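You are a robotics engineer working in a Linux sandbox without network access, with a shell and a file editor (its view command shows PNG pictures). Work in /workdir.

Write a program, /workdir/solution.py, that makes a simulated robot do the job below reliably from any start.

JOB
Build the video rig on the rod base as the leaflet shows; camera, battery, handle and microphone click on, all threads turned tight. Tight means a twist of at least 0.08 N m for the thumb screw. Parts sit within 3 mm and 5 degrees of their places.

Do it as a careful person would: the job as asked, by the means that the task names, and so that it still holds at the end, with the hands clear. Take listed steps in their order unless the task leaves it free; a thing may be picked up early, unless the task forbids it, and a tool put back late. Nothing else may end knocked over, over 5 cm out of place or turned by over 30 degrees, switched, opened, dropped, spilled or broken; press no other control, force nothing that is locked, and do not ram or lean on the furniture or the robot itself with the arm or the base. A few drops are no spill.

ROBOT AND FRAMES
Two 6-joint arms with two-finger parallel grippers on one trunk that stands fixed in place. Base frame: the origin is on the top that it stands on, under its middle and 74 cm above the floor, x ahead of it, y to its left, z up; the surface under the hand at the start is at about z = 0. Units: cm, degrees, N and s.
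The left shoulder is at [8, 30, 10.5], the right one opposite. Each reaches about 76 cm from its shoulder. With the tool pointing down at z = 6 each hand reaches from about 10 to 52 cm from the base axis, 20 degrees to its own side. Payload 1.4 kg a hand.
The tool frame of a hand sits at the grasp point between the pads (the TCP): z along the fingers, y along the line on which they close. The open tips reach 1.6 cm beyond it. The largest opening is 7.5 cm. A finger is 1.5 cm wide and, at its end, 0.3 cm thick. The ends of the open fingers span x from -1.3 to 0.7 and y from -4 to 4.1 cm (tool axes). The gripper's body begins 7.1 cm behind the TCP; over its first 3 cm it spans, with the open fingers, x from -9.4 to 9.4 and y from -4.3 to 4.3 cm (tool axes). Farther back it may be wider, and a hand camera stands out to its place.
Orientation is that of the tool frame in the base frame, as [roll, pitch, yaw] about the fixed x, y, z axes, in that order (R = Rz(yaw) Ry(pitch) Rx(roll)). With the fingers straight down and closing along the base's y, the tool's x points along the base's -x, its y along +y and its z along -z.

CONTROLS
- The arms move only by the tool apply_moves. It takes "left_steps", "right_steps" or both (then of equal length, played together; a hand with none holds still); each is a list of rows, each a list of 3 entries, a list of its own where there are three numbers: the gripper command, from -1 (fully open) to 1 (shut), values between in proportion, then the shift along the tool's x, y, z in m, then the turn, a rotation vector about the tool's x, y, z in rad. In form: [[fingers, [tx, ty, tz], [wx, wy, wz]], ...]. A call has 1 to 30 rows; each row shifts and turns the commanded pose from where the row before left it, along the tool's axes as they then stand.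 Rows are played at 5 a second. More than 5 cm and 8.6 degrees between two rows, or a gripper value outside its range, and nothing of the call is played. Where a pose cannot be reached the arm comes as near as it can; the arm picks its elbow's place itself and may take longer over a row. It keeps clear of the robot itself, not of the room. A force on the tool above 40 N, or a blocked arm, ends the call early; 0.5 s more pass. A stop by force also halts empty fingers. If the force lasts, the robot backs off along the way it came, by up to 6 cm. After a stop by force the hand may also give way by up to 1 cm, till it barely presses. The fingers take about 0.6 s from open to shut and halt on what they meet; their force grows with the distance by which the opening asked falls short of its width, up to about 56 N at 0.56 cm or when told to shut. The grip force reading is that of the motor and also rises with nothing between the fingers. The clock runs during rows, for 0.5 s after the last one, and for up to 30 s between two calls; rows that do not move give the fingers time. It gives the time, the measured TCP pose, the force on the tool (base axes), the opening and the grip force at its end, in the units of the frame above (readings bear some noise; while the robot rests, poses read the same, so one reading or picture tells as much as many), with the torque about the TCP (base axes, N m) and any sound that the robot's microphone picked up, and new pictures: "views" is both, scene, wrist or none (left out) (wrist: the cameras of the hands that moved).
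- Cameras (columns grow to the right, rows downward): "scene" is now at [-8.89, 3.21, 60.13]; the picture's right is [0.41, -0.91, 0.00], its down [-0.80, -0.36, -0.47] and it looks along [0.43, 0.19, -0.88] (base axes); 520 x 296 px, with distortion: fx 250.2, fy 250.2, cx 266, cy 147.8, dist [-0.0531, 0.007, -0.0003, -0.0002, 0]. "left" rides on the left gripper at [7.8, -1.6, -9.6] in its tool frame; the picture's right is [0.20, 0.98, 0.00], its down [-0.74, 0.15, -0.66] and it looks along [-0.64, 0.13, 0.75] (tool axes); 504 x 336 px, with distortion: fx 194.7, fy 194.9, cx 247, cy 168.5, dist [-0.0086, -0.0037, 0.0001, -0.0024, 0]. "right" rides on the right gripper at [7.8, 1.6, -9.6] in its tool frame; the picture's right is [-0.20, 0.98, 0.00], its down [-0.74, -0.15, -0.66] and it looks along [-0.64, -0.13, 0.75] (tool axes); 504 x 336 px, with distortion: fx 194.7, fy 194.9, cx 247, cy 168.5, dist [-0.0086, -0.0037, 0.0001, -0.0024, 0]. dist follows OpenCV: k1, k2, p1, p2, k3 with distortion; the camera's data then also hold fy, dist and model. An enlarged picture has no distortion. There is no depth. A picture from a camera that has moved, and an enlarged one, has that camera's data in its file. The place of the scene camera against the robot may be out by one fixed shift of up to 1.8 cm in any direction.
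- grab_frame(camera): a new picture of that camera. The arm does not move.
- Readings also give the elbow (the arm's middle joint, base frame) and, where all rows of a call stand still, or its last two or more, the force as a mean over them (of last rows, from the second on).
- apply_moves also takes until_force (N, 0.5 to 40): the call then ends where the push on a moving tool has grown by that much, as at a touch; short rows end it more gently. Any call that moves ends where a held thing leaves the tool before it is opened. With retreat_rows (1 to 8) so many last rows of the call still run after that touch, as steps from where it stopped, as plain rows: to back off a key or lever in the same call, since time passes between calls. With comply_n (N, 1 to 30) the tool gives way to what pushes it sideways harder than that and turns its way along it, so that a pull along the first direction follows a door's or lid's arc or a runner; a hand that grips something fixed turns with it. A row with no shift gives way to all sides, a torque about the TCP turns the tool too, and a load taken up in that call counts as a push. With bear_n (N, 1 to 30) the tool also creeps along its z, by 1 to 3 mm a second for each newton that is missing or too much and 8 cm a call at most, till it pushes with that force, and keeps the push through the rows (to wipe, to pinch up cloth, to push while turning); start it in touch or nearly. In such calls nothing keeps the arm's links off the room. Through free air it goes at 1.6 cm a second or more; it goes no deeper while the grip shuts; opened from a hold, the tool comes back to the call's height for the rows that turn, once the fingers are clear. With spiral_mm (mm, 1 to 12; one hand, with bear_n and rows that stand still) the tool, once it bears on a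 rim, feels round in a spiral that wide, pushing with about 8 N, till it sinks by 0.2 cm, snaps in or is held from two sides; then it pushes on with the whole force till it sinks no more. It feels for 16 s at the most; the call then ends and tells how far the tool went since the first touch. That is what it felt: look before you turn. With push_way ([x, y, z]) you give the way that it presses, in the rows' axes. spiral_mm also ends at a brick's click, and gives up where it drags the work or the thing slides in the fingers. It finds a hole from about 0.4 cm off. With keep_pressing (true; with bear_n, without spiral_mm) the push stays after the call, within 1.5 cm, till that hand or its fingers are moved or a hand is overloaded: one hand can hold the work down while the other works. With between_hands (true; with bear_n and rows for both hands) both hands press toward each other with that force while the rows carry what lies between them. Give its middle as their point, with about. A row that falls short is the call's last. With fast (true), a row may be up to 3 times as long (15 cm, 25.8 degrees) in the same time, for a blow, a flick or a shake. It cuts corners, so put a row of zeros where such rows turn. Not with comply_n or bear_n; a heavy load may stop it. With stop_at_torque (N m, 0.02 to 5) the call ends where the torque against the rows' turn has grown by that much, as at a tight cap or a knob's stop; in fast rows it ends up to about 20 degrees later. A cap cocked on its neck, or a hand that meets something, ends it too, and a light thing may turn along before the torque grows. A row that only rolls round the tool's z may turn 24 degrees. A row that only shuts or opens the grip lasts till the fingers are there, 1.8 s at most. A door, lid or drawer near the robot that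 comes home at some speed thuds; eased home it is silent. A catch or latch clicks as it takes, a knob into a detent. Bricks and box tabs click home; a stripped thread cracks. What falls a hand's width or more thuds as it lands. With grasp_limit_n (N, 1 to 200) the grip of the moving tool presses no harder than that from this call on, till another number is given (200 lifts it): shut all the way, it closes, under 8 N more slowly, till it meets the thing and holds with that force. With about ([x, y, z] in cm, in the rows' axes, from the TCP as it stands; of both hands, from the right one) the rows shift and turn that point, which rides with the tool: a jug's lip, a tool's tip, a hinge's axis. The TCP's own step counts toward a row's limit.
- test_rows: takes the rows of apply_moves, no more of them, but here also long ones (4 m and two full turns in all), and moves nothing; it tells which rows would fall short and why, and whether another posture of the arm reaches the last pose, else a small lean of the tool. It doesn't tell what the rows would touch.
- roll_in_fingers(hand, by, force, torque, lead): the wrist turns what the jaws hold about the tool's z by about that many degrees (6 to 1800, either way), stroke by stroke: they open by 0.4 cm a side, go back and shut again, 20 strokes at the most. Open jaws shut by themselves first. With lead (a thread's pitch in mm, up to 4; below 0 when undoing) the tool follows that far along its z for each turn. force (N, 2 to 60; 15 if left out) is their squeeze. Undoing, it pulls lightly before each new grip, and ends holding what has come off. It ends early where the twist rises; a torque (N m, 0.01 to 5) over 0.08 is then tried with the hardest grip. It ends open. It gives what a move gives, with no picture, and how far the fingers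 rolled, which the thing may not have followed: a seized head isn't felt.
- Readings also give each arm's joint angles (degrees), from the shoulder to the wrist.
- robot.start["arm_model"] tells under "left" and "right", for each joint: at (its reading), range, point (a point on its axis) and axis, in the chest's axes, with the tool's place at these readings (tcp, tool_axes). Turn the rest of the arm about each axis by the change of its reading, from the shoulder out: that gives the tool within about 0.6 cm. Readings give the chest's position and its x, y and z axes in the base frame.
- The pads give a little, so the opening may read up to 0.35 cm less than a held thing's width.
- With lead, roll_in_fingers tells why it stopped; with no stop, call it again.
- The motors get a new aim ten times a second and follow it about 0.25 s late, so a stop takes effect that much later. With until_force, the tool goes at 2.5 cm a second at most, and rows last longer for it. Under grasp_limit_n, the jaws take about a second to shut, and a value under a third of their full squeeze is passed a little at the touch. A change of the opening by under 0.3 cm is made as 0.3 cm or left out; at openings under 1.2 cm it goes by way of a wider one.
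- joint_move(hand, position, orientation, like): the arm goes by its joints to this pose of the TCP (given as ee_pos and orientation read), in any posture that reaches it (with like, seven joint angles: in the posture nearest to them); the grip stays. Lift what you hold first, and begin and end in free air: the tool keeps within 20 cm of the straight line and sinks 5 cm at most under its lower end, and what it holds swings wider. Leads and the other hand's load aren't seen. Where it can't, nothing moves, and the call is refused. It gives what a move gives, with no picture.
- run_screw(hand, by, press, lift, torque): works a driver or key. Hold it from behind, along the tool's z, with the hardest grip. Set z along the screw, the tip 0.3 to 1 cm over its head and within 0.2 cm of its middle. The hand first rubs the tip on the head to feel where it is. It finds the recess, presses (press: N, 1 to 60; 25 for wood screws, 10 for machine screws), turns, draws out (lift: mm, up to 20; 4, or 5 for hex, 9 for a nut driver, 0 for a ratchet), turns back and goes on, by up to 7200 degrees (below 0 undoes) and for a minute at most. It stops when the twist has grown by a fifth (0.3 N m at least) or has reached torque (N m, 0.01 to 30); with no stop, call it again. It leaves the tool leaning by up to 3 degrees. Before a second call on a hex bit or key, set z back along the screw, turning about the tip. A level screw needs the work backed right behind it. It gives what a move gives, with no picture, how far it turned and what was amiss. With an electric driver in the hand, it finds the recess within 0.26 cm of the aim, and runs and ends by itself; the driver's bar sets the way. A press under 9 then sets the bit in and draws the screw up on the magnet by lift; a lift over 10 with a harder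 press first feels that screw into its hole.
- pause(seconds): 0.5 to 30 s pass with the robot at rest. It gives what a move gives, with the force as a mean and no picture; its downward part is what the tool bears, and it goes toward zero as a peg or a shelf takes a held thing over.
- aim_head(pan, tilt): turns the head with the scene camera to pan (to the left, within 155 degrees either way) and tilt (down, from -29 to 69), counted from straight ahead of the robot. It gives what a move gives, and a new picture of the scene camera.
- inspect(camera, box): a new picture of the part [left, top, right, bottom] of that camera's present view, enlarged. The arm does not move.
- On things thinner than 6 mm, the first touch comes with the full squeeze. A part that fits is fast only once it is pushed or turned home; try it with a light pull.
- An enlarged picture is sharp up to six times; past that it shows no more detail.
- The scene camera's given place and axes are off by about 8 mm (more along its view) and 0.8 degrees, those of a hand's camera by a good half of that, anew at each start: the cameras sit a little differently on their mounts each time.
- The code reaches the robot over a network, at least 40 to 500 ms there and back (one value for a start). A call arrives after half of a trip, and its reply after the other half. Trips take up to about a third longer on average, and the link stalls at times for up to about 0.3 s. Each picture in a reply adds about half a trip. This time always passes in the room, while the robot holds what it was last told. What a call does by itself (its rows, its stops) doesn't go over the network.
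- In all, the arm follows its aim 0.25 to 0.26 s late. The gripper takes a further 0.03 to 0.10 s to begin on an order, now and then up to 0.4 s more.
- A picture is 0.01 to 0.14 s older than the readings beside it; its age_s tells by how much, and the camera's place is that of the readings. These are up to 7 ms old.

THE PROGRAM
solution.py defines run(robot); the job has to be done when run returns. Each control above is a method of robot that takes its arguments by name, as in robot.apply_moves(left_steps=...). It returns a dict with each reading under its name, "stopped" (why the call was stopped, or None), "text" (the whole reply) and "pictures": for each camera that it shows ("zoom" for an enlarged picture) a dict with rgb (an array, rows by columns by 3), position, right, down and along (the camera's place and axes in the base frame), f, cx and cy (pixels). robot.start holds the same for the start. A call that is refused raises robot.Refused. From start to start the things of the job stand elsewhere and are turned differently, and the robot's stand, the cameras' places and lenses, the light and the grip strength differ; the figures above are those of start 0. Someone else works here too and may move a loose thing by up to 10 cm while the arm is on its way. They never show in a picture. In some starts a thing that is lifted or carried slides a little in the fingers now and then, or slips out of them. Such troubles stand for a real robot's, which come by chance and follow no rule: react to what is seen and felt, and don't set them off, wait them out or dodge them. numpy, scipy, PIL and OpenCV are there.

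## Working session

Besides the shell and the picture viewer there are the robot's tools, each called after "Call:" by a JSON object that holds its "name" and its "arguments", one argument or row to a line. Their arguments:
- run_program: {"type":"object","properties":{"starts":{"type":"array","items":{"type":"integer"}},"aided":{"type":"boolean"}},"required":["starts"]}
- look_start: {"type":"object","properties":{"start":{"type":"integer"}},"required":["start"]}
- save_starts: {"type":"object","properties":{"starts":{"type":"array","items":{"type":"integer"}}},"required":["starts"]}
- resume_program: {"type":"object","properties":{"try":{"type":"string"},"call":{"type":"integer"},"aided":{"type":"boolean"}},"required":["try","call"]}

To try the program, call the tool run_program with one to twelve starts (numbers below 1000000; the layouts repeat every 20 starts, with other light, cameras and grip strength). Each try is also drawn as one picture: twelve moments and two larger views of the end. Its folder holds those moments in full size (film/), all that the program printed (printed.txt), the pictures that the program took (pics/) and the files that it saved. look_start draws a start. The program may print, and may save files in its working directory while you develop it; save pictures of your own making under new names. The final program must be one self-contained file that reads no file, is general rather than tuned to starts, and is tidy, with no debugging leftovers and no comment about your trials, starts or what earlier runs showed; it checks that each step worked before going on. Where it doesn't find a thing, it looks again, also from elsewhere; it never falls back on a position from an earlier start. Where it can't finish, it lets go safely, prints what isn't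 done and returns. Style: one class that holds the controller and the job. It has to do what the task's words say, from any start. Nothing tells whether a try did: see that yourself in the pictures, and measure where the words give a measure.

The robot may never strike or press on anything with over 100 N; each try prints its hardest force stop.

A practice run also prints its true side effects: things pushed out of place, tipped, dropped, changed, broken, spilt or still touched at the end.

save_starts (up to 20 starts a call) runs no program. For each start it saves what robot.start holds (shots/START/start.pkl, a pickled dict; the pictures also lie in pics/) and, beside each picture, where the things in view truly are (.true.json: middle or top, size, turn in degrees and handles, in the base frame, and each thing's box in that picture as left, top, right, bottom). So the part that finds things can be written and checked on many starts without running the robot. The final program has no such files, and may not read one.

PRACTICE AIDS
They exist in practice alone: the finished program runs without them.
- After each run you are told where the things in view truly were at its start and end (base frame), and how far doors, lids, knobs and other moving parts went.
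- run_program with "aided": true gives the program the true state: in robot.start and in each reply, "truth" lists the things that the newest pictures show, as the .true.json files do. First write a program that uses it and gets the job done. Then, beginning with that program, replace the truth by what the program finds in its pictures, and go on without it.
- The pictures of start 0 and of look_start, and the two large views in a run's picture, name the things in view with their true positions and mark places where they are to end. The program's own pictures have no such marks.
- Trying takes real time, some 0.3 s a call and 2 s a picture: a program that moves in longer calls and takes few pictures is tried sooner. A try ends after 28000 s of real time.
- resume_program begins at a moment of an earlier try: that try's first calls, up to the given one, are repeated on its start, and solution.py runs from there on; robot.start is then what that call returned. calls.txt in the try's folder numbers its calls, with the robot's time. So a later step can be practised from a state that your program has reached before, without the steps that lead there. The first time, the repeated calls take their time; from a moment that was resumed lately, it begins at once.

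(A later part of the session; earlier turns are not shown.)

```bash
cd /workdir; cat src/d_belief.py
```

```text
# ---------------------------------------------------------------- the controller

class RigBuilder:
    """Keeps one joint estimate of the arms, cameras and parts, and builds the rig with it."""

    def __init__(self, robot):
        self.robot = robot
        self.rng = np.random.default_rng(0)
        self.kinds = kinds_of_parts()
        self.bench, self.stand, self.keep_out = bench_shape(), stand_shape(), keep_out_shape()
        self.furniture = shape([part for part in self.bench.solids if part.colour != "board"], 5)
        self.building_room = shape([box(both(7), (-12, 27), (0, 20), "white")], 5)
        self.slots, self.parents, self.values, self.cov = {}, {}, {}, np.zeros((0, 0))
        self.parts, self.placed, self.mishaps, self.board, self.motors = {}, {}, {}, {}, {}
        self.lenses = dict(robot.start["pictures"])
        self.lag = {hand: np.zeros(6) for hand in HANDS}
        self.grip = {hand: -1.0 for hand in HANDS}
        self.margin = 4.0
        self.note(robot.start)
        self.add("stand", "bench", np.eye(4), spread([2, 2, 0.3], [0.8, 0.8, 2]))
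        for hand in HANDS:
            mount = inverse(self.tool_reading(hand)) @ make_view(self.lenses[hand]).given
            self.add(hand + " arm", "stand", np.zeros(6), np.radians(1.6) ** 2 * np.eye(6))
            self.add(hand, hand + " arm", np.eye(4), GIVE)
            self.add(hand + " camera", hand, mount, spread([0.3, 0.3, 0.7], 0.5))

    # ------------------------------------------------------------ the estimate

    def add(self, name, parent, value, cov):
        """Enter a pose on its parent, or an arm's joint offsets, in the estimate."""
        if name not in self.slots:
            self.slots[name] = slice(len(self.cov), len(self.cov) + 6)
            self.cov = np.pad(self.cov, (0, 6))
        slot = self.slots[name]
        self.cov[slot] = self.cov[:, slot] = 0
        self.cov[slot, slot] = cov
        self.parents[name], self.values[name] = parent, value

    def locate(self, name):
        """A pose in the world, and the rates at which the estimate's errors twist it."""
        if name == "bench":
            return np.eye(4), np.zeros((6, len(self.cov)))
        pose, rates = self.locate(self.parents[name])
        step, own = self.values[name], np.eye(6)
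        if step.ndim == 1:
            hand = name.split()[0]
            points, axes, step = skeleton(hand, self.joints(hand))
            own = np.vstack([(np.cross(axes, step[:3, 3] - points) @ step[:3, :3]).T, (axes @ step[:3, :3]).T])
        rates = adjoint(inverse(step)) @ rates
        rates[:, self.slots[name]] += own
        return pose @ step, rates

    def pose(self, name):
        return self.locate(name)[0]

    def relation(self, name, base):
        """One pose as seen from another, with its rates."""
        (pose, rates), (origin, origin_rates) = self.locate(name), self.locate(base)
        seen = inverse(origin) @ pose
        return seen, rates - adjoint(inverse(seen)) @ origin_rates

    def attach(self, name, parent):
        """From now on the part rides on another parent."""
        change = np.eye(len(self.cov))
        self.values[name], change[self.slots[name]] = self.relation(name, parent)
        self.cov = change @ self.cov @ change.T
        self.parents[name] = parent

    def doubt(self, name, shift, degrees):
        """Allow for a part having moved by about so much."""
        slot = self.slots[name]
        self.cov[slot, slot] += looseness(self.parts[name], self.pose(name), shift, degrees)

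    def absorb(self, rates, info, pull):
        """Take in a measurement of a twist, given in information form."""
        cross = self.cov @ rates.T
        gain = cross @ np.linalg.inv(np.eye(6) + info @ rates @ cross)
        change = gain @ pull
        self.cov -= gain @ info @ cross.T
        self.cov = (self.cov + self.cov.T) / 2
        for name, slot in self.slots.items():
            value = self.values[name]
            self.values[name] = value + change[slot] if value.ndim == 1 else value @ from_twist(change[slot])

    def ground(self, name):
        """Take in that a loose part neither floats nor sinks into what it lies on."""
        solids = self.model(name).solids
        points = np.vstack([part.points for part in solids])
        rounding = np.concatenate([np.full(len(part.points), part.rounding) for part in solids])
        for highest in (0.4, -0.02, -0.02, -0.02):
            pose, rates = self.locate(name)
            at = carry(pose, points)
            room = at[:, 2] - rounding - floor_height(at, -0.4)
            if room.min() > highest or room.min() < -0.6 or gaps(self.furniture, at, rounding, 0.3).min() < min(room.min(), 0.3):
                break
            rise = np.r_[pose[2, :3], np.cross(points[room.argmin()], pose[2, :3])]
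            self.absorb(rates, np.outer(rise, rise) / 0.03 ** 2, -rise * room.min() / 0.03 ** 2)

    def note(self, reply):
        """Take in the readings of a reply."""
        self.reply = reply
        for hand in HANDS:
            angles = np.radians(reply[hand + "_joint angles"])[[0, 1, 3, 4, 5, 6]] - [0, 0, 0, 0, np.pi / 2, 0]
            angles[[0, 4, 5]] *= -SIDE[hand]
            motors = (angles + solve_arm(hand, self.tool_reading(hand))) / 2
            if hand in self.slots:
                kept, slot = np.exp(-np.linalg.norm(motors - self.motors[hand]) / 0.5), self.slots[hand]
                self.values[hand] = from_twist(kept * to_twist(self.values[hand]))
                self.cov[slot] *= kept
                self.cov[:, slot] *= kept
                self.cov[slot, slot] += (1 - kept ** 2) * GIVE
            self.motors[hand] = motors
        return reply

    def tool_reading(self, hand):
        axes = Rotation.from_euler("xyz", self.reply[hand + "_orientation"], degrees=True).as_matrix()
        return frame(self.reply[hand + "_ee_pos"], axes)

    def opening(self, hand):
        return self.reply[hand + "_grip_width"]

    def joints(self, hand):
        """The true angles of an arm's joints."""
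        play = BACKLASH * np.clip(2 * self.lag[hand] / FRICTION_LAG, -1, 1)
        return self.motors[hand] + self.values[hand + " arm"] + sag(hand, self.motors[hand]) - play

    def joints_for(self, hand, tools, lean=0.0):
        """Joint angles for poses of the tool, which may lean outward by some degrees to reach them."""
        tools = inverse(self.values["stand"]) @ tools @ inverse(self.values[hand])
        joints, used = solve_arm(hand, tools), 0
        for _ in range(5 * (lean > 0)):
            used = np.clip(used + 0.3 * (joints[..., 3] - UPPER[3] + 0.02), 0, np.radians(lean))
            plane = turn(2, joints[..., 0])
            axes = plane @ turn(1, -used) @ np.swapaxes(plane, -1, -2) @ tools[..., :3, :3]
            joints = solve_arm(hand, frame(tools[..., :3, 3], axes))
        return joints

    def model(self, name):
        if name in HANDS:
            return fingers_shape(self.opening(name))
        return self.bench if name == "bench" else self.parts[name].model

    def held(self, hand):
        return next((name for name in self.parts if self.parents[name] == hand), None)

    def loose(self):
        return [name for name in self.parts if self.parents[name] == "bench" and name not in self.placed.values()]

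    # ------------------------------------------------------------ seeing

    def take(self, camera, points=None, zoom=6.0):
        """A picture of a camera, enlarged around points of the world if there are any."""
        if points is None:
            picture = self.robot.grab_frame(camera=camera)["pictures"][camera]
        else:
            lens = self.lenses[camera]
            size = np.array(np.shape(lens["rgb"])[1::-1])
            seen = carry(inverse(self.pose(camera + " camera")), points)
            rays = (seen[:, :2] / np.maximum(seen[:, 2:], 1)).clip(-1.5, 1.5)
            square = np.sum(rays ** 2, 1, keepdims=True)
            bent = rays * (1 + lens["dist"][0] * square + lens["dist"][1] * square ** 2)
            pixels = (lens["f"] * bent + [lens["cx"], lens["cy"]]).clip(0, size)
            half = size / 2 * np.clip(np.max(1.15 * np.ptp(pixels, axis=0) / size), 1 / zoom, 0.98)
            middle = np.clip((pixels.min(0) + pixels.max(0)) / 2, half + 1, size - half - 1)
            edges = [int(round(edge)) for edge in np.r_[middle - half, middle + half]]
            picture = self.robot.inspect(camera=camera, box=edges)["pictures"]["zoom"]
        view = make_view(picture)
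        view.camera, view.board = camera, self.board.get(camera)
        return view

    def balls(self, hand):
        """The balls of an arm and its hand in the world, as they stand now."""
        arm, arm_radii, _ = arm_balls(hand, self.joints(hand))
        middles, radii = hand_balls(hand, self.opening(hand))
        return np.vstack([carry(self.values["stand"], arm), carry(self.pose(hand), middles)]), np.r_[arm_radii, radii]

    def screen(self, camera, name):
        """A test for which points, in a camera's frame, lie behind the arms or behind other things."""
        eye = self.pose(camera + " camera")
        middles, radii = (np.concatenate(column) for column in zip(*map(self.balls, HANDS)))
        middles = carry(inverse(eye), middles)
        reach = np.linalg.norm(middles, axis=1)
        radii = radii + 0.05 + 0.004 * reach
        ahead = (reach > 6) & (name not in HANDS)
        middles, radii, reach = middles[ahead], radii[ahead], reach[ahead]
        others = [(self.model(other), inverse(self.pose(other)) @ eye) for other in ["bench", *self.parts] if other != name]

        def blocked(points):
            rays, distance = unit(points), np.linalg.norm(points, axis=1)
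            along = rays @ middles.T
            inside = radii ** 2 - reach ** 2 + along ** 2
            out = np.any((inside > 0) & (along > 0) & (along - np.sqrt(inside.clip(0)) < distance[:, None]), 1)
            for model, into in others:
                out |= hidden(model, into[:3, 3], carry(into, points - 0.25 * rays), None, 0.05)
            return out
        return blocked

    def observe(self, view, name, least=0.6, tries=1):
        """Fit a known thing to a picture and, if it shows well enough, take that in."""
        seen, rates = self.relation(name, view.camera + " camera")
        model, blocked = self.model(name), self.screen(view.camera, name)
        cov = rates @ self.cov @ rates.T + about_middle(model, seen, 0.05, 0.3)
        fits = [track(view, model, seen, cov, self.rng, blocked) for _ in range(tries)]
        fit = max((fit for fit in fits if fit), key=lambda fit: fit.support - fit.surprise, default=None)
        if fit is None or fit.count < 20 or fit.share < least or fit.surprise > 30:
            return None
        soften = np.linalg.inv(np.eye(6) + fit.info @ about_middle(model, seen, 0.02, 0.1))
        self.absorb(rates, soften @ fit.info, soften @ (fit.info @ fit.twist + fit.pull))
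        return fit

    def shows(self, camera, name):
        """The share of a part's near side that a camera can see."""
        seen, model = self.relation(name, camera + " camera")[0], self.model(name)
        points = carry(seen, facing(model, inverse(seen)[:3, 3]).at)
        view = SimpleNamespace(f=self.lenses[camera]["f"], size=np.array(np.shape(self.lenses[camera]["rgb"])[1::-1]))
        view.centre = view.size / 2
        return float(np.mean(in_picture(view, project(view, points)) & ~self.screen(camera, name)(points)))

    def outline_of(self, name, grow=0.0):
        points = carry(self.pose(name), self.model(name).points)
        return np.vstack([points + grow * way for way in (X, -X, Y, -Y)])

    def learn_board(self, view):
        """Take the board's colour in this camera as the reference for all other colours."""
        points = carry(inverse(self.pose(view.camera + " camera")), corners(np.arange(-9, 20), np.arange(-34, 48), 0.85))
        points = points[in_picture(view, project(view, points))]
        column, row = project(view, points[~self.screen(view.camera, None)(points)]).astype(int).T
        view.board = self.board[view.camera] = np.median(view.image[row, column], 0)

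    # ------------------------------------------------------------ finding things

    def aim_head(self, pan, tilt):
        before = self.lenses["scene"]
        self.lenses["scene"] = self.note(self.robot.aim_head(pan=pan, tilt=tilt))["pictures"]["scene"]
        view = make_view(self.lenses["scene"])
        error = inverse(make_view(before).given) @ self.values["scene camera"] if "scene camera" in self.slots else np.eye(4)
        self.add("scene camera", "stand", view.given @ error, spread(1.3, 0.9))
        view.camera = "scene"
        return view

    def tiles(self):
        """Two enlarged scene pictures that cover the work area."""
        return [self.take("scene", corners((-12, 22), both(19, y), 2), 2.0) for y in (-15, 29)]

    def find_bench(self):
        spots = corners(np.arange(14, 48, 0.6), np.arange(-48, 48, 0.6), 0)
        for pan, tilt in ((0, 55), (-20, 52), (20, 52)):
            view = self.aim_head(pan, tilt)
            pixels = project(view, carry(inverse(view.given), spots))
            column, row = pixels[in_picture(view, pixels)].astype(int).T
            colours = view.image[row, column]
            warmth = np.log((colours[:, 1] + 20) / (colours[:, 2] + 20))
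            view.board = np.median(colours[warmth > np.percentile(warmth, 60)], 0)
            fits = [track(view, self.bench, inverse(view.given) @ pose, spread(1.3, [1, 1, 2]), self.rng)
                    for _, pose in 2 * guesses(view, view.given, self.bench, 0, [-Z], spots[:, :2], lambda at: 0 * at[:, 0], 2)]
            fit = max((fit for fit in fits if fit), key=lambda fit: fit.support, default=None)
            if fit is None or fit.share < 0.45:
                continue
            found = view.given @ fit.pose
            self.values["stand"] = inverse(frame(found[:3, 3] * [1, 1, 0], turn(2, np.arctan2(found[1, 0], found[0, 0]))))
            self.values["scene camera"] = inverse(fit.pose @ self.values["stand"])
            views = self.tiles()
            if all([self.observe(tile, "bench", 0.45, 2) for tile in views]):
                self.learn_board(view)
                return
        raise RuntimeError("the rod base was not found")

    def mask_known(self, view):
        """Rule out the colours of what has been found already, where it lies in the picture."""
        view.colours = None
        maps, back = colour_maps(view), inverse(self.pose(view.camera + " camera"))
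        for hand in HANDS:
            middles, radii = self.balls(hand)
            for middle, radius in zip(carry(back, middles), radii):
                if middle[2] > 6:
                    for colour in LOOK_ALIKES[1]:
                        cv2.circle(maps[COLOURS.index(colour)], tuple(project(view, middle).astype(int).tolist()),
                                   int(view.f * radius / middle[2]), 0.1, -1)
        for model, pose in [(self.stand, self.values["stand"])] + self.obstacles()[2:]:
            seen = back @ pose
            for part in model.solids:
                points = carry(seen, part.points + part.rounding * np.sign(part.points - part.middle))
                if points[:, 2].min() > 2:
                    rim = cv2.convexHull(np.round(project(view, points)).astype(np.int32))
                    for colour in next(group for group in LOOK_ALIKES if part.colour in group):
                        cv2.fillConvexPoly(maps[COLOURS.index(colour)], rim, 0.1)

    def clashes(self, kind, pose):
        """Whether a part at this pose would lie inside something else."""
        points = carry(pose, kind.hull)
        return any(np.mean(gaps(model, carry(inverse(at), points), np.zeros(len(points)), 0.1) < -0.3) > 0.25
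                   for model, at in self.obstacles() if model is not self.keep_out or kind is not self.kinds["screw"])

    def identify(self, view, name, near, reach):
        """Look for a part within reach of a point of the world, and enter it if it is clearly there."""
        kind, eye = self.kinds[PARTS[name]], self.pose(view.camera + " camera")
        self.mask_known(view)
        steps = np.arange(-reach, reach + 0.1, 0.3)
        poses = [pose for _, pose in guesses(view, eye, kind.model, kind.key, kind.rests + kind.falls,
                                             corners(steps, steps, 0)[:, :2] + near[:2], floor_height, 10)
                 if not self.clashes(kind, pose)]
        poses = [(pose, RESTING, 1.0) for pose in poses]
        poses += [(seat, SEATED, 1.2) for seat in SEATS.get(PARTS[name], []) if np.linalg.norm(seat[:2, 3] - near[:2]) < reach + 2]
        blocked, best = self.screen(view.camera, name), (0, None, None)
        for pose, play, bonus in poses:
            fit = track(view, kind.model, inverse(eye) @ pose, looseness(kind, pose, *play), self.rng, blocked)
            if fit is not None and fit.count > 25 and fit.share > 0.74:
                colour = colour_match(view, kind.model, fit.pose, blocked)
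                if colour > (0.35 if PARTS[name] == "rod" else 0.5) and bonus * fit.support * colour ** 2 > best[0]:
                    best = bonus * fit.support * colour ** 2, eye @ fit.pose, play
        if best[1] is None:
            return False
        self.add(name, "bench", best[1], looseness(kind, best[1], *best[2]))
        self.parts[name] = kind
        self.observe(view, name)
        if best[2] is RESTING:
            self.ground(name)
        return True

    def search(self, views, names):
        """Look for parts all over some pictures, and check each likely place in an enlarged one."""
        spots = corners(np.arange(-26, 28, 0.4), np.arange(-48, 60, 0.4), 0)[:, :2]
        for name in names:
            kind, likely = self.kinds[PARTS[name]], []
            for view in views:
                view.board = self.board[view.camera]
                self.mask_known(view)
                eye, blocked = self.pose(view.camera + " camera"), self.screen(view.camera, name)
                likely += [(score, pose, view.camera) for score, pose in
                           guesses(view, eye, kind.model, kind.key, kind.rests + kind.falls, spots, floor_height, 6)
                           if not self.clashes(kind, pose)]
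                likely += [(0.9 * colour_match(view, kind.model, inverse(eye) @ seat, blocked) ** 2, seat, view.camera)
                           for seat in SEATS.get(PARTS[name], [])]
            tried = []
            for score, pose, camera in sorted(likely, key=lambda entry: -entry[0]):
                near = carry(pose, kind.model.solids[kind.key].middle[None])[0]
                if score < 0.1 or len(tried) == 5 or any(np.linalg.norm(near - other) < 2 for other in tried):
                    continue
                tried.append(near)
                zoom = self.take(camera, carry(pose, 1.3 * (kind.model.points - kind.model.middle) + kind.model.middle),
                                 6.0 if camera == "scene" else 3.0)
                if self.identify(zoom, name, near, min(3.0, 0.6 * kind.model.radius + 0.3)):
                    break

    def missing(self):
        return [name for name in PARTS if name not in self.parts]
```

```bash
cd /workdir; cat src/e_move.py src/f_plan.py
```

```text
    # ------------------------------------------------------------ moving

    def obstacles(self, skip=()):
        fixed = [(self.stand, self.values["stand"]), (self.keep_out, np.eye(4)), (self.furniture, np.eye(4))]
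        return fixed + [(kind.model, self.pose(name)) for name, kind in self.parts.items() if name not in skip]

    def room(self, hand, joints, opening, skip=(), load=None, cap=1.0, other_arm=True):
        """The least room around an arm, its hand and the points of its load, for each posture."""
        arm, arm_radii, tools = arm_balls(hand, joints)
        arm, tools = carry(self.values["stand"], arm), self.values["stand"] @ tools @ self.values[hand]
        middles, radii = hand_balls(hand, opening)
        points, radii = carry(tools, middles), radii + 0.12 * np.minimum(radii, 3)
        if load is not None:
            points, radii = np.concatenate([points, carry(tools, load)], 1), np.r_[radii, np.zeros(len(load))]
        coarse = (radii > 1) | (np.arange(len(radii)) % 8 == 0)
        between = np.linalg.norm(points[:, coarse, None] - arm[:, None, :10], axis=3)
        least = (between - radii[coarse, None] - arm_radii[:10]).min((1, 2))
        points = np.concatenate([points, arm[:, 3:]], 1)
        radii = np.broadcast_to(np.r_[radii, arm_radii[3:] + 0.3], points.shape[:2])
        room = np.minimum(points[..., 2] - radii - floor_height(points), cap)
        if other_arm:
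            others, other_radii = self.balls(HANDS[hand == "left"])
            near = cdist(points.reshape(-1, 3), others[other_radii > 3]).min(1).reshape(room.shape) < 20
            room[near] = np.minimum(room[near], (cdist(points[near], others) - other_radii).min(1) - radii[near])
        for model, pose in self.obstacles([*skip, self.held(hand)] if other_arm else skip):
            near = np.sum((points - carry(pose, model.middle[None])[0]) ** 2, 2) < (model.radius + radii + cap) ** 2
            room[near] = np.minimum(room[near], gaps(model, carry(inverse(pose), points[near]), radii[near], cap))
        return np.minimum(room.min(1), least)

    def load(self, hand):
        name = self.held(hand)
        return None if name is None else carry(self.values[name], self.parts[name].hull)

    def route(self, hand, goal):
        """Postures that lead to a goal clear of everything."""
        ends, load = np.array([self.joints(hand), goal]), self.load(hand)
        end_tools = skeleton(hand, ends)[2]

        def room(joints):
            return self.room(hand, joints, self.opening(hand), (), load, self.margin + 0.1)
        allowed = np.minimum(0.7 * room(ends), room(ends) - 0.05)

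        def free(joints):
            distance, angle = apart(skeleton(hand, joints)[2][:, None], end_tools)
            return room(joints) >= np.minimum((allowed + 0.12 * (distance + angle / 8)).min(1), self.margin)
        blend, height = self.rng.uniform(-0.15, 1.15, (250, 1)).clip(0, 1), self.rng.uniform(0, 1.2, (250, 1))
        nodes = ends[0] + blend * (ends[1] - ends[0])
        nodes = nodes + height * (raised(nodes) - nodes) + 0.2 * self.rng.standard_normal(nodes.shape)
        lifted = [solve_arm(hand, shifted(end_tools @ frame(-back * Z), up * Z))
                  for back, up in ((0, 3), (3, 0), (6, 0), (0, 7), (4, 4), (0, 12))]
        nodes = np.vstack([*lifted, raised(ends), nodes]).clip(LOWER, UPPER)
        wrist = skeleton(hand, nodes)[0][:, 4] - [6, 30 * SIDE[hand], 0]
        nodes = np.vstack([ends, nodes[free(nodes) & (wrist[:, 0] * np.cos(nodes[:, 0]) + wrist[:, 1] * np.sin(nodes[:, 0]) > 8)]])
        costs = np.linalg.norm((nodes[:, None] - nodes) * [1, 1, 0.8, 0.5, 0.5, 0.3], axis=2) + 0.1
        checked = set()
        for _ in range(400):
            before = dijkstra(costs, indices=1, return_predecessors=True)[1]
            path = [0]
            while before[path[-1]] >= 0:
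                path.append(before[path[-1]])
            if path[-1] != 1:
                break
            for a, b in set(zip(path, path[1:])) - checked:
                if not free(np.linspace(nodes[a], nodes[b], int(40 * costs[a, b]))).all():
                    costs[a, b] = costs[b, a] = 0
                    break
                checked.add((a, b))
            else:
                return nodes[path]
        raise RuntimeError(f"no clear way for the {hand} arm")

    def rows(self, hand, path, lags):
        """Rows that aim the motors by some lags beyond true postures, and the motors' last aim."""
        motors = path - self.values[hand + " arm"]
        aims = motors - sag(hand, motors) + lags + BACKLASH * np.clip(2 * lags / FRICTION_LAG, -1, 1)
        tools = skeleton(hand, np.vstack([self.motors[hand] + self.lag[hand], aims]))[2]
        steps = to_twist(inverse(tools[:-1]) @ tools[1:])
        return [[self.grip[hand], (step[:3] / 100).tolist(), step[3:].tolist()] for step in steps], aims[-1]

    def play(self, hand, rows, aim, **options):
        """Play rows and keep track of how far the motors trail their aim; tells whether a twist ended them."""
        stopped = self.note(self.robot.apply_moves(**{hand + "_steps": rows}, **options))["stopped"]
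        self.lag[hand] = np.zeros(6) if stopped else aim - self.motors[hand]
        if stopped and "torque grew" not in stopped:
            raise RuntimeError(f"the {hand} arm was stopped: {stopped}")
        return bool(stopped)

    def drive(self, hand, path):
        """Go through postures in free air, where each joint that runs trails by its friction."""
        for piece in np.array_split(path, -(-len(path) // 30)):
            before, anchor, lags = self.motors[hand], self.joints(hand), [self.lag[hand].clip(-FRICTION_LAG, FRICTION_LAG)]
            for joints in piece:
                moving = np.abs(joints - anchor) > np.radians(0.03)
                lags.append(np.where(moving, np.sign(joints - anchor) * FRICTION_LAG, lags[-1]))
                anchor = np.where(moving, joints, anchor)
            self.play(hand, *self.rows(hand, piece, np.array(lags[1:])))
            ran = np.abs(self.motors[hand] - before) > np.radians(0.15)
            self.lag[hand] = np.where(ran, lags[-1], self.lag[hand].clip(-1.5 * FRICTION_LAG, 1.5 * FRICTION_LAG))

    def shake(self, hand, path, strength=2.5, fading=9):
        """Go through postures with a tremble that frees the joints of friction and fades at the end."""
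        points, axes, tool = skeleton(hand, path[-1])
        signs = np.array(list(itertools.product((1, -1), repeat=6))) * FRICTION_LAG
        pattern = signs[np.linalg.norm(signs @ np.cross(axes, tool[:3, 3] + 2 * tool[:3, 2] - points), axis=1)[:32].argmin()]
        path = np.vstack([path] + fading * [path[-1]])
        left = np.arange(len(path))[::-1]
        lags = strength * np.outer(np.minimum(left / fading, 1) * (-1) ** left, pattern)
        for piece in np.array_split(np.arange(len(path)), -(-len(path) // 30)):
            self.play(hand, *self.rows(hand, path[piece], lags[piece]))

    def glide(self, hand, postures):
        """Go through postures by the joints, easing in and out of each leg."""
        path = []
        for a, b in zip(postures, postures[1:]):
            tools = skeleton(hand, np.linspace(a, b, 21))[2]
            distance, angle = apart(tools[:-1], tools[1:])
            shares = np.linspace(0, 1, int(20 * 1.5 * max(distance.max() / 4, angle.max() / 7)) + 3)[1:, None]
            path += list(a + (3 * shares ** 2 - 2 * shares ** 3) * (b - a))
        self.drive(hand, np.array(path))

    def travel(self, hand, joints):
        """Go to a posture through free air, with the other arm out of the way."""
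        if self.held(HANDS[hand == "left"]) is None:
            self.park(HANDS[hand == "left"])
        self.glide(hand, self.route(hand, joints))

    def park(self, hand):
        if np.abs(self.joints(hand) - parked(hand)).max() > 0.2:
            self.glide(hand, self.route(hand, parked(hand)))

    def line(self, hand, tool, step, lean=0.0):
        """Postures along the straight way to a pose of the tool."""
        now = self.pose(hand)
        distance, angle = apart(now, tool)
        shares = np.sin(np.linspace(0, np.pi / 2, int(1.5 * max(distance, angle / 4) / step) + 3)[1:, None])
        path = self.joints_for(hand, now @ from_twist(shares * to_twist(inverse(now) @ tool)), lean)
        if leeway(path).min() < -4:
            raise RuntimeError(f"out of the {hand} arm's reach")
        return path

    def slide(self, hand, tool, step=0.8, lean=0.0):
        self.drive(hand, self.line(hand, tool, step, lean))

    def within_reach(self, hand, tool, lean):
        return self.values["stand"] @ skeleton(hand, self.joints_for(hand, tool, lean))[2] @ self.values[hand]

    def settle(self, hand, tool, tolerance, points=np.zeros((1, 3)), loose=np.zeros(3)):
        """Shake the arm in free air till these points of the tool are in place, less exactly along one way."""
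        if max(np.divide(apart(self.pose(hand), tool), (1.5, 3))) > 1:
            self.slide(hand, tool)
        for _ in range(3):
            self.shake(hand, self.joints_for(hand, tool[None]))
            self.lag[hand] = np.zeros(6)
            errors = carry(self.pose(hand), points) - carry(tool, points)
            if np.linalg.norm(errors - 0.7 * np.outer(errors @ loose, loose), axis=1).max() < tolerance:
                break

    def set_fingers(self, hand, opening, **options):
        self.grip[hand] = float(np.clip(1 - 2 * opening / WIDEST, -1, 1))
        self.play(hand, [[self.grip[hand], [0, 0, 0], [0, 0, 0]]], self.motors[hand] + self.lag[hand], **options)

    def peer(self, hand, point, reach, toward=None, avoid=()):
        """Bring a hand's camera to look at a point from about this far, and give the posture."""
        yaw, lean, side = np.radians(corners(np.arange(-180, 180, 15), np.arange(-45, 61, 15), (-25, 0, 25))).T
        tools = frame(axes=turn(2, yaw) @ turn(1, np.pi - lean) @ turn(0, side))
        mount = self.values[hand + " camera"]
        gaze = unit(mount[:3, 2] - 0.3 * mount[:3, 1])
        tools[:, :3, 3] = point - tools[:, :3, :3] @ (mount[:3, 3] + reach * gaze)
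        joints = self.joints_for(hand, tools)
        tools, joints = tools[leeway(joints) > 3], joints[leeway(joints) > 3]
        costs = 4 * np.linalg.norm(tools[:, :3, :3] @ gaze - (-Z if toward is None else unit(toward)), axis=1)
        costs += 0.3 * np.linalg.norm(joints - self.joints(hand), axis=1)
        for other in avoid:
            costs += 6 * np.exp(-np.linalg.norm(joints - other, axis=1))
        costs[self.room(hand, joints, self.opening(hand), (), self.load(hand), 5.0) < self.margin + 0.5] = np.inf
        if not np.isfinite(costs).any():
            return None
        self.travel(hand, joints[costs.argmin()])
        return joints[costs.argmin()]

    def calibrate(self, hand):
        """Learn the arm's errors from looks at the rod base in different postures."""
        used, seen = [], 0
        for point, reach in (((2, 6, 3), 32), ((0, 0, 3), 27), ((6, 8, 2), 26), ((0, -3, 3), 25), ((0, 5, 3), 24),
                             ((3, 3, 3), 30), ((5, 0, 3), 28), ((0, 0, 3), 34)):
            joints = self.peer(hand, np.array(point) + 3 * SIDE[hand] * Y, reach, None, used)
            if joints is None:
                continue
            used.append(joints)
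            view = self.take(hand)
            if self.observe(view, "bench", 0.55, 1 if seen else 4):
                seen += 1
                self.observe(view, hand, 0.6, 2)
                self.learn_board(view)
                if seen == 5:
                    return
        if seen < 2:
            raise RuntimeError(f"the {hand} hand's camera did not find the rod base")

    # ------------------------------------------------------------ planning

    def price(self, kind, place, grasps):
        """What each hand, spin and grasp costs at a place, going by the arms' reach and the room over the table."""
        tools = place.pose @ kind.spins[:, None] @ grasps.poses
        place.reach, place.room = np.full((2, 2) + tools.shape[:2], np.inf)
        place.checked = False
        for side, hand in enumerate(HANDS):
            spins, which = np.nonzero(tools[..., 2, 2] < place.steepness)
            left = np.full(len(spins), np.inf)
            for back, way, lean in ((0, 0, place.lean), (APPROACH, 0, 2 * place.lean), (0, 1, 2 * place.lean)):
                at = shifted(tools[spins, which] @ frame(-back * Z), way * place.way)
                left = np.minimum(left, leeway(self.joints_for(hand, at, lean)))
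                spins, which, left = spins[left > 0], which[left > 0], left[left > 0]
            short = -leeway(self.joints_for(hand, tools[spins, which])).clip(max=0)
            middles, radii = hand_balls(hand, kind.opening(grasps.widths[which]))
            points = carry(tools[spins, which], middles)
            place.room[side, spins, which] = np.min(points[..., 2] - radii - floor_height(points), 1, initial=0.5)
            place.reach[side, spins, which] = 3 / (left + 3) + 0.5 * (1 + tools[spins, which, 2, 2]) + 0.15 * short + place.cost

    def check_room(self, name, place, grasps, skip):
        """Measure how close the arm comes to all other things at a place."""
        place.checked = True
        for side, hand in enumerate(HANDS):
            spins, which = np.nonzero(np.isfinite(place_costs(place)[side]))
            for first in range(0, len(spins), 60):
                some = spins[first:first + 60], which[first:first + 60]
                tools, widths = place.pose @ self.parts[name].spins[some[0]] @ grasps.poses[some[1]], grasps.widths[some[1]]
                poses = [tools @ frame(-back * APPROACH * Z) for back in (0, 0.4, 1)]
                poses += [shifted(tools, share * place.way) for share in (0.5, 1)]
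                openings = np.concatenate(3 * [self.parts[name].opening(widths)] + 2 * [widths])
                room = self.room(hand, self.joints_for(hand, np.vstack(poses), 2 * place.lean), openings, [name, *skip], None, 0.5, False)
                place.room[side][some] = room.reshape(5, -1).min(0)

    def crowding(self, kind, pose, obstacles, cap):
        """The room between a part at a pose and each obstacle, up to a cap."""
        points = carry(pose, kind.hull)
        return np.array([gaps(model, carry(inverse(at), points), np.zeros(len(points)), cap).min()
                         if np.linalg.norm(carry(at, model.middle[None]) - points[0]) < model.radius + 2 * kind.model.radius + cap
                         else cap for model, at in obstacles])

    def free_places(self, name, final=False):
        """Places on the board and the table, away from the rig, where a part could be set down."""
        kind, obstacles = self.parts[name], self.obstacles([name]) + [(self.building_room, np.eye(4))]
        spots = corners(np.arange(-17, 19, 1.5), np.arange(-33, 47, 1.5), 0)
        radius = min(kind.model.radius, 4.5)
        spots = spots[np.ptp(floor_height(spots[:, None] + circle((0, 0, 0), 0.8 * radius, 2, 12)), axis=1) == 0]
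        room = np.min([gaps(model, carry(inverse(pose), spots + 1.5 * Z), np.zeros(len(spots)), 12) for model, pose in obstacles], 0)
        if final:
            room[np.linalg.norm(spots - self.pose(name)[:3, 3], axis=1) < 8] = 0
        places = []
        while room.max() > radius + 1 and len(places) < 300:
            spot = spots[room.argmax()]
            room[np.linalg.norm(spots - spot, axis=1) < 8] = 0
            for down, yaw in itertools.product(kind.rests, np.radians(np.arange(0, 360, 30))):
                axes = turn(2, yaw) @ Rotation.align_vectors([-Z], [down])[0].as_matrix()
                position = (spot - axes @ kind.model.middle) * [1, 1, 0] + (floor_height(spot) - lowest(kind.model, axes)) * Z
                if self.crowding(kind, frame(position, axes), obstacles, 1.5).min() >= 1.5:
                    places.append(make_place(frame(position, axes), final=final, cost=kind.unsteady * (down @ Z < -0.9)))
        return places

    def seats(self, name):
        """The part's holders that are free."""
        return [make_place(seat, Z, SEAT_DEPTHS[PARTS[name]]) for seat in SEATS.get(PARTS[name], [])
                if self.crowding(self.parts[name], seat, self.obstacles([name])[3:], 0.5).min(initial=1) >= 0.5]

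    def plan(self, name, goals, skip=()):
        """The cheapest moves that bring a part to one of its goals, with a new grasp on the way where needed."""
        kind, holder = self.parts[name], self.parents[name]
        grasps = SimpleNamespace(poses=kind.grasps, widths=kind.widths, costs=kind.costs + self.mishaps.get(name, 0), pairs={})
        if holder in HANDS:
            grasps.poses = np.vstack([kind.grasps, inverse(self.values[name])[None]])
            grasps.widths, grasps.costs = np.r_[kind.widths, self.opening(holder)], np.r_[grasps.costs, 9]
        start = make_place(self.pose(name), Z, 2.0, lean=8)
        self.price(kind, start, grasps)
        if holder in HANDS:
            start.reach[:], start.room[:], start.checked = np.inf, 0.5, True
            start.reach[HANDS.index(holder), 0, -1] = -9
        places, best = [start], None
        for more in (lambda: goals + self.seats(name), lambda: self.free_places(name)):
            for place in more():
                self.price(kind, place, grasps)
                places.append(place)
            best = self.cheapest(name, places, grasps, skip)
            if best and best[-1].total < REGRASP * (min(len(best), 2) + 2) or np.isinf(place_costs(start)).all():
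                break
        return best

    def cheapest(self, name, places, grasps, skip):
        """The best chain of moves from the first place to a final one; room is checked only where it leads.

        The graph's nodes are the places and then the holds: each grasp in the left hand, then in the right.
        """
        spins, count, size = self.parts[name].spins, len(places), len(grasps.poses)
        final = np.flatnonzero([place.final for place in places])
        costs = np.array([place_costs(place).min(1).ravel() for place in places])
        taking = np.tile(grasps.costs, 2) + REGRASP
        while len(final):
            at, hold = np.nonzero(np.isfinite(costs))
            back = at > 0
            graph = csr_matrix((np.r_[costs[at, hold] + taking[hold], costs[at, hold][back]],
                                (np.r_[at, count + hold[back]], np.r_[count + hold, at[back]])), (count + 2 * size,) * 2)
            so_far, before = dijkstra(graph, indices=0, return_predecessors=True)
            to_go, after, _ = dijkstra(graph.T, indices=final, return_predecessors=True, min_only=True)
            passing = self.best_handover(name, grasps, so_far[count:], (to_go[count:] + taking), to_go[0])
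            if passing is None and np.isinf(to_go[0]):
                break
            chain = [0] if passing is None else [count + passing.giving, count + passing.taking]
            while before[chain[0]] >= 0:
                chain.insert(0, before[chain[0]])
            while after[chain[-1]] >= 0:
                chain.append(after[chain[-1]])
            unchecked = [node for node in chain if node < count and not places[node].checked]
            for node in unchecked:
                self.check_room(name, places[node], grasps, skip)
                costs[node] = place_costs(places[node]).min(1).ravel()
            if unchecked:
                continue
            moves = []
            for origin, hold, end in zip(chain, chain[1:], chain[2:]):
                if hold >= count:
                    side, which = divmod(hold - count, size)
                    spin = [spins[place_costs(places[node])[side, :, which].argmin()] if node < count else passing.spin
                            for node in (origin, end)]
                    moves.append(SimpleNamespace(hand=HANDS[side], which=which, grasp=spin[0] @ grasps.poses[which],
                                                 width=grasps.widths[which], to=places[end] if end < count else None,
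                                                 turn=spin[1] @ inverse(spin[0]), total=passing.total if passing else to_go[0]))
            return moves
        return None

    def best_handover(self, name, grasps, so_far, to_go, bound):
        """The cheapest way to pass a part from hand to hand, if it beats a bound."""
        spins, size = self.parts[name].spins, len(grasps.poses)
        spins = spins[::max(1, len(spins) // 8)]
        offers = []
        for side in (0, 1):
            gives, takes = (first * size + np.argsort(costs[first * size:][:size])[:120]
                            for first, costs in ((side, so_far), (1 - side, to_go)))
            give, take, spin = (grid.ravel() for grid in np.meshgrid(gives, takes, np.arange(len(spins))))
            facing_each_other = np.einsum("ni,nij,nj->n", grasps.poses[give % size, :3, 2], spins[spin, :3, :3],
                                          grasps.poses[take % size, :3, 2])
            least = so_far[give] + to_go[take] + HANDOVER + 1.5 * (facing_each_other + 0.5).clip(0)
            offers.append(np.c_[least, give, take, spin][(facing_each_other < 0.5) & (least < bound)])
        offers, best = np.vstack(offers), None
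        for least, *key in offers[np.argsort(offers[:, 0])[:6000]]:
            if least > bound - 0.3:
                break
            give, take, spin = key = tuple(map(int, key))
            giver, a, b = HANDS[give // size], grasps.poses[give % size], spins[spin] @ grasps.poses[take % size]
            if key not in grasps.pairs:
                grasps.pairs[key] = [room_between(giver, a, b, self.parts[name].opening(grasps.widths[[give % size, take % size]])), None]
            room = grasps.pairs[key][0]
            total = least + 0.5 / min(room, 0.8) - 0.625 if room > 0.15 else np.inf
            if total < bound and grasps.pairs[key][1] is None:
                grasps.pairs[key][1] = self.meeting(name, giver, a, b) is not None
            if total < bound and grasps.pairs[key][1]:
                bound, best = total, SimpleNamespace(giving=give, taking=take, spin=spins[spin], total=total)
        return best

    def meeting(self, name, giver, giving, taking):
        """The giver's posture in which the other hand best comes at a part, given both grasps."""
        kind, hands = self.parts[name], (giver, HANDS[giver == "left"])
        rng = np.random.default_rng(0)
        axes = Rotation.random(8000, rng).as_matrix()
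        middles = carry(self.values["stand"], rng.uniform((17, -18, 12), (45, 18, 32), (len(axes), 3)))
        poses = frame(middles - axes @ kind.model.middle, axes)
        left = np.full(len(poses), np.inf)
        for hand, grasp, back in [(hand, grasp, back) for back in (0, APPROACH) for hand, grasp in zip(hands, (giving, taking))]:
            left = np.minimum(left, leeway(self.joints_for(hand, poses @ grasp @ frame(-back * Z))))
            poses, left = poses[left > 3], left[left > 3]
        costs = 20 / (left + 5) + 0.04 * carry(poses, kind.model.middle[None])[:, 0, 2]
        for pose in poses[np.argsort(costs)[:25]]:
            joints = [self.joints_for(hand, pose @ grasp @ frame(-np.outer((0, APPROACH), Z))) for hand, grasp in zip(hands, (giving, taking))]
            (first, first_radii, _), (second, second_radii, _) = map(arm_balls, hands, joints)
            between = np.linalg.norm(first[0][:, None] - second[0], axis=2) - first_radii[:, None] - second_radii
            if between.min() > 2 and all(self.room(hand, at, WIDEST, [name], carry(inverse(grasp), kind.hull), 2.0, False).min() >= 2
                                         for hand, at, grasp in zip(hands, joints, (giving, taking))):
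                return joints[0][0]
        return None

    def in_the_way(self, name, goal):
        """The loose parts that a part would run into on its way to a goal."""
        others = [other for other in self.loose() if other != name]
        room = [self.crowding(self.parts[name], shifted(goal.pose, share * goal.way),
                              [(self.model(other), self.values[other]) for other in others], 1.0) for share in (0, 0.5, 1.1)]
        return [other for other, least in zip(others, np.min(room, 0)) if least < 0.6]

    def neighbours(self, name, goal):
        """The loose parts that are near a part or its goal, the nearest first."""
        others = [other for other in self.loose() if other != name]
        room = np.min([self.crowding(self.parts[name], pose, [(self.model(other), self.values[other]) for other in others], 10)
                       for pose in (self.pose(name), goal.pose, shifted(goal.pose, goal.way))], 0)
        return [others[index] for index in np.argsort(room) if room[index] < 10]
```

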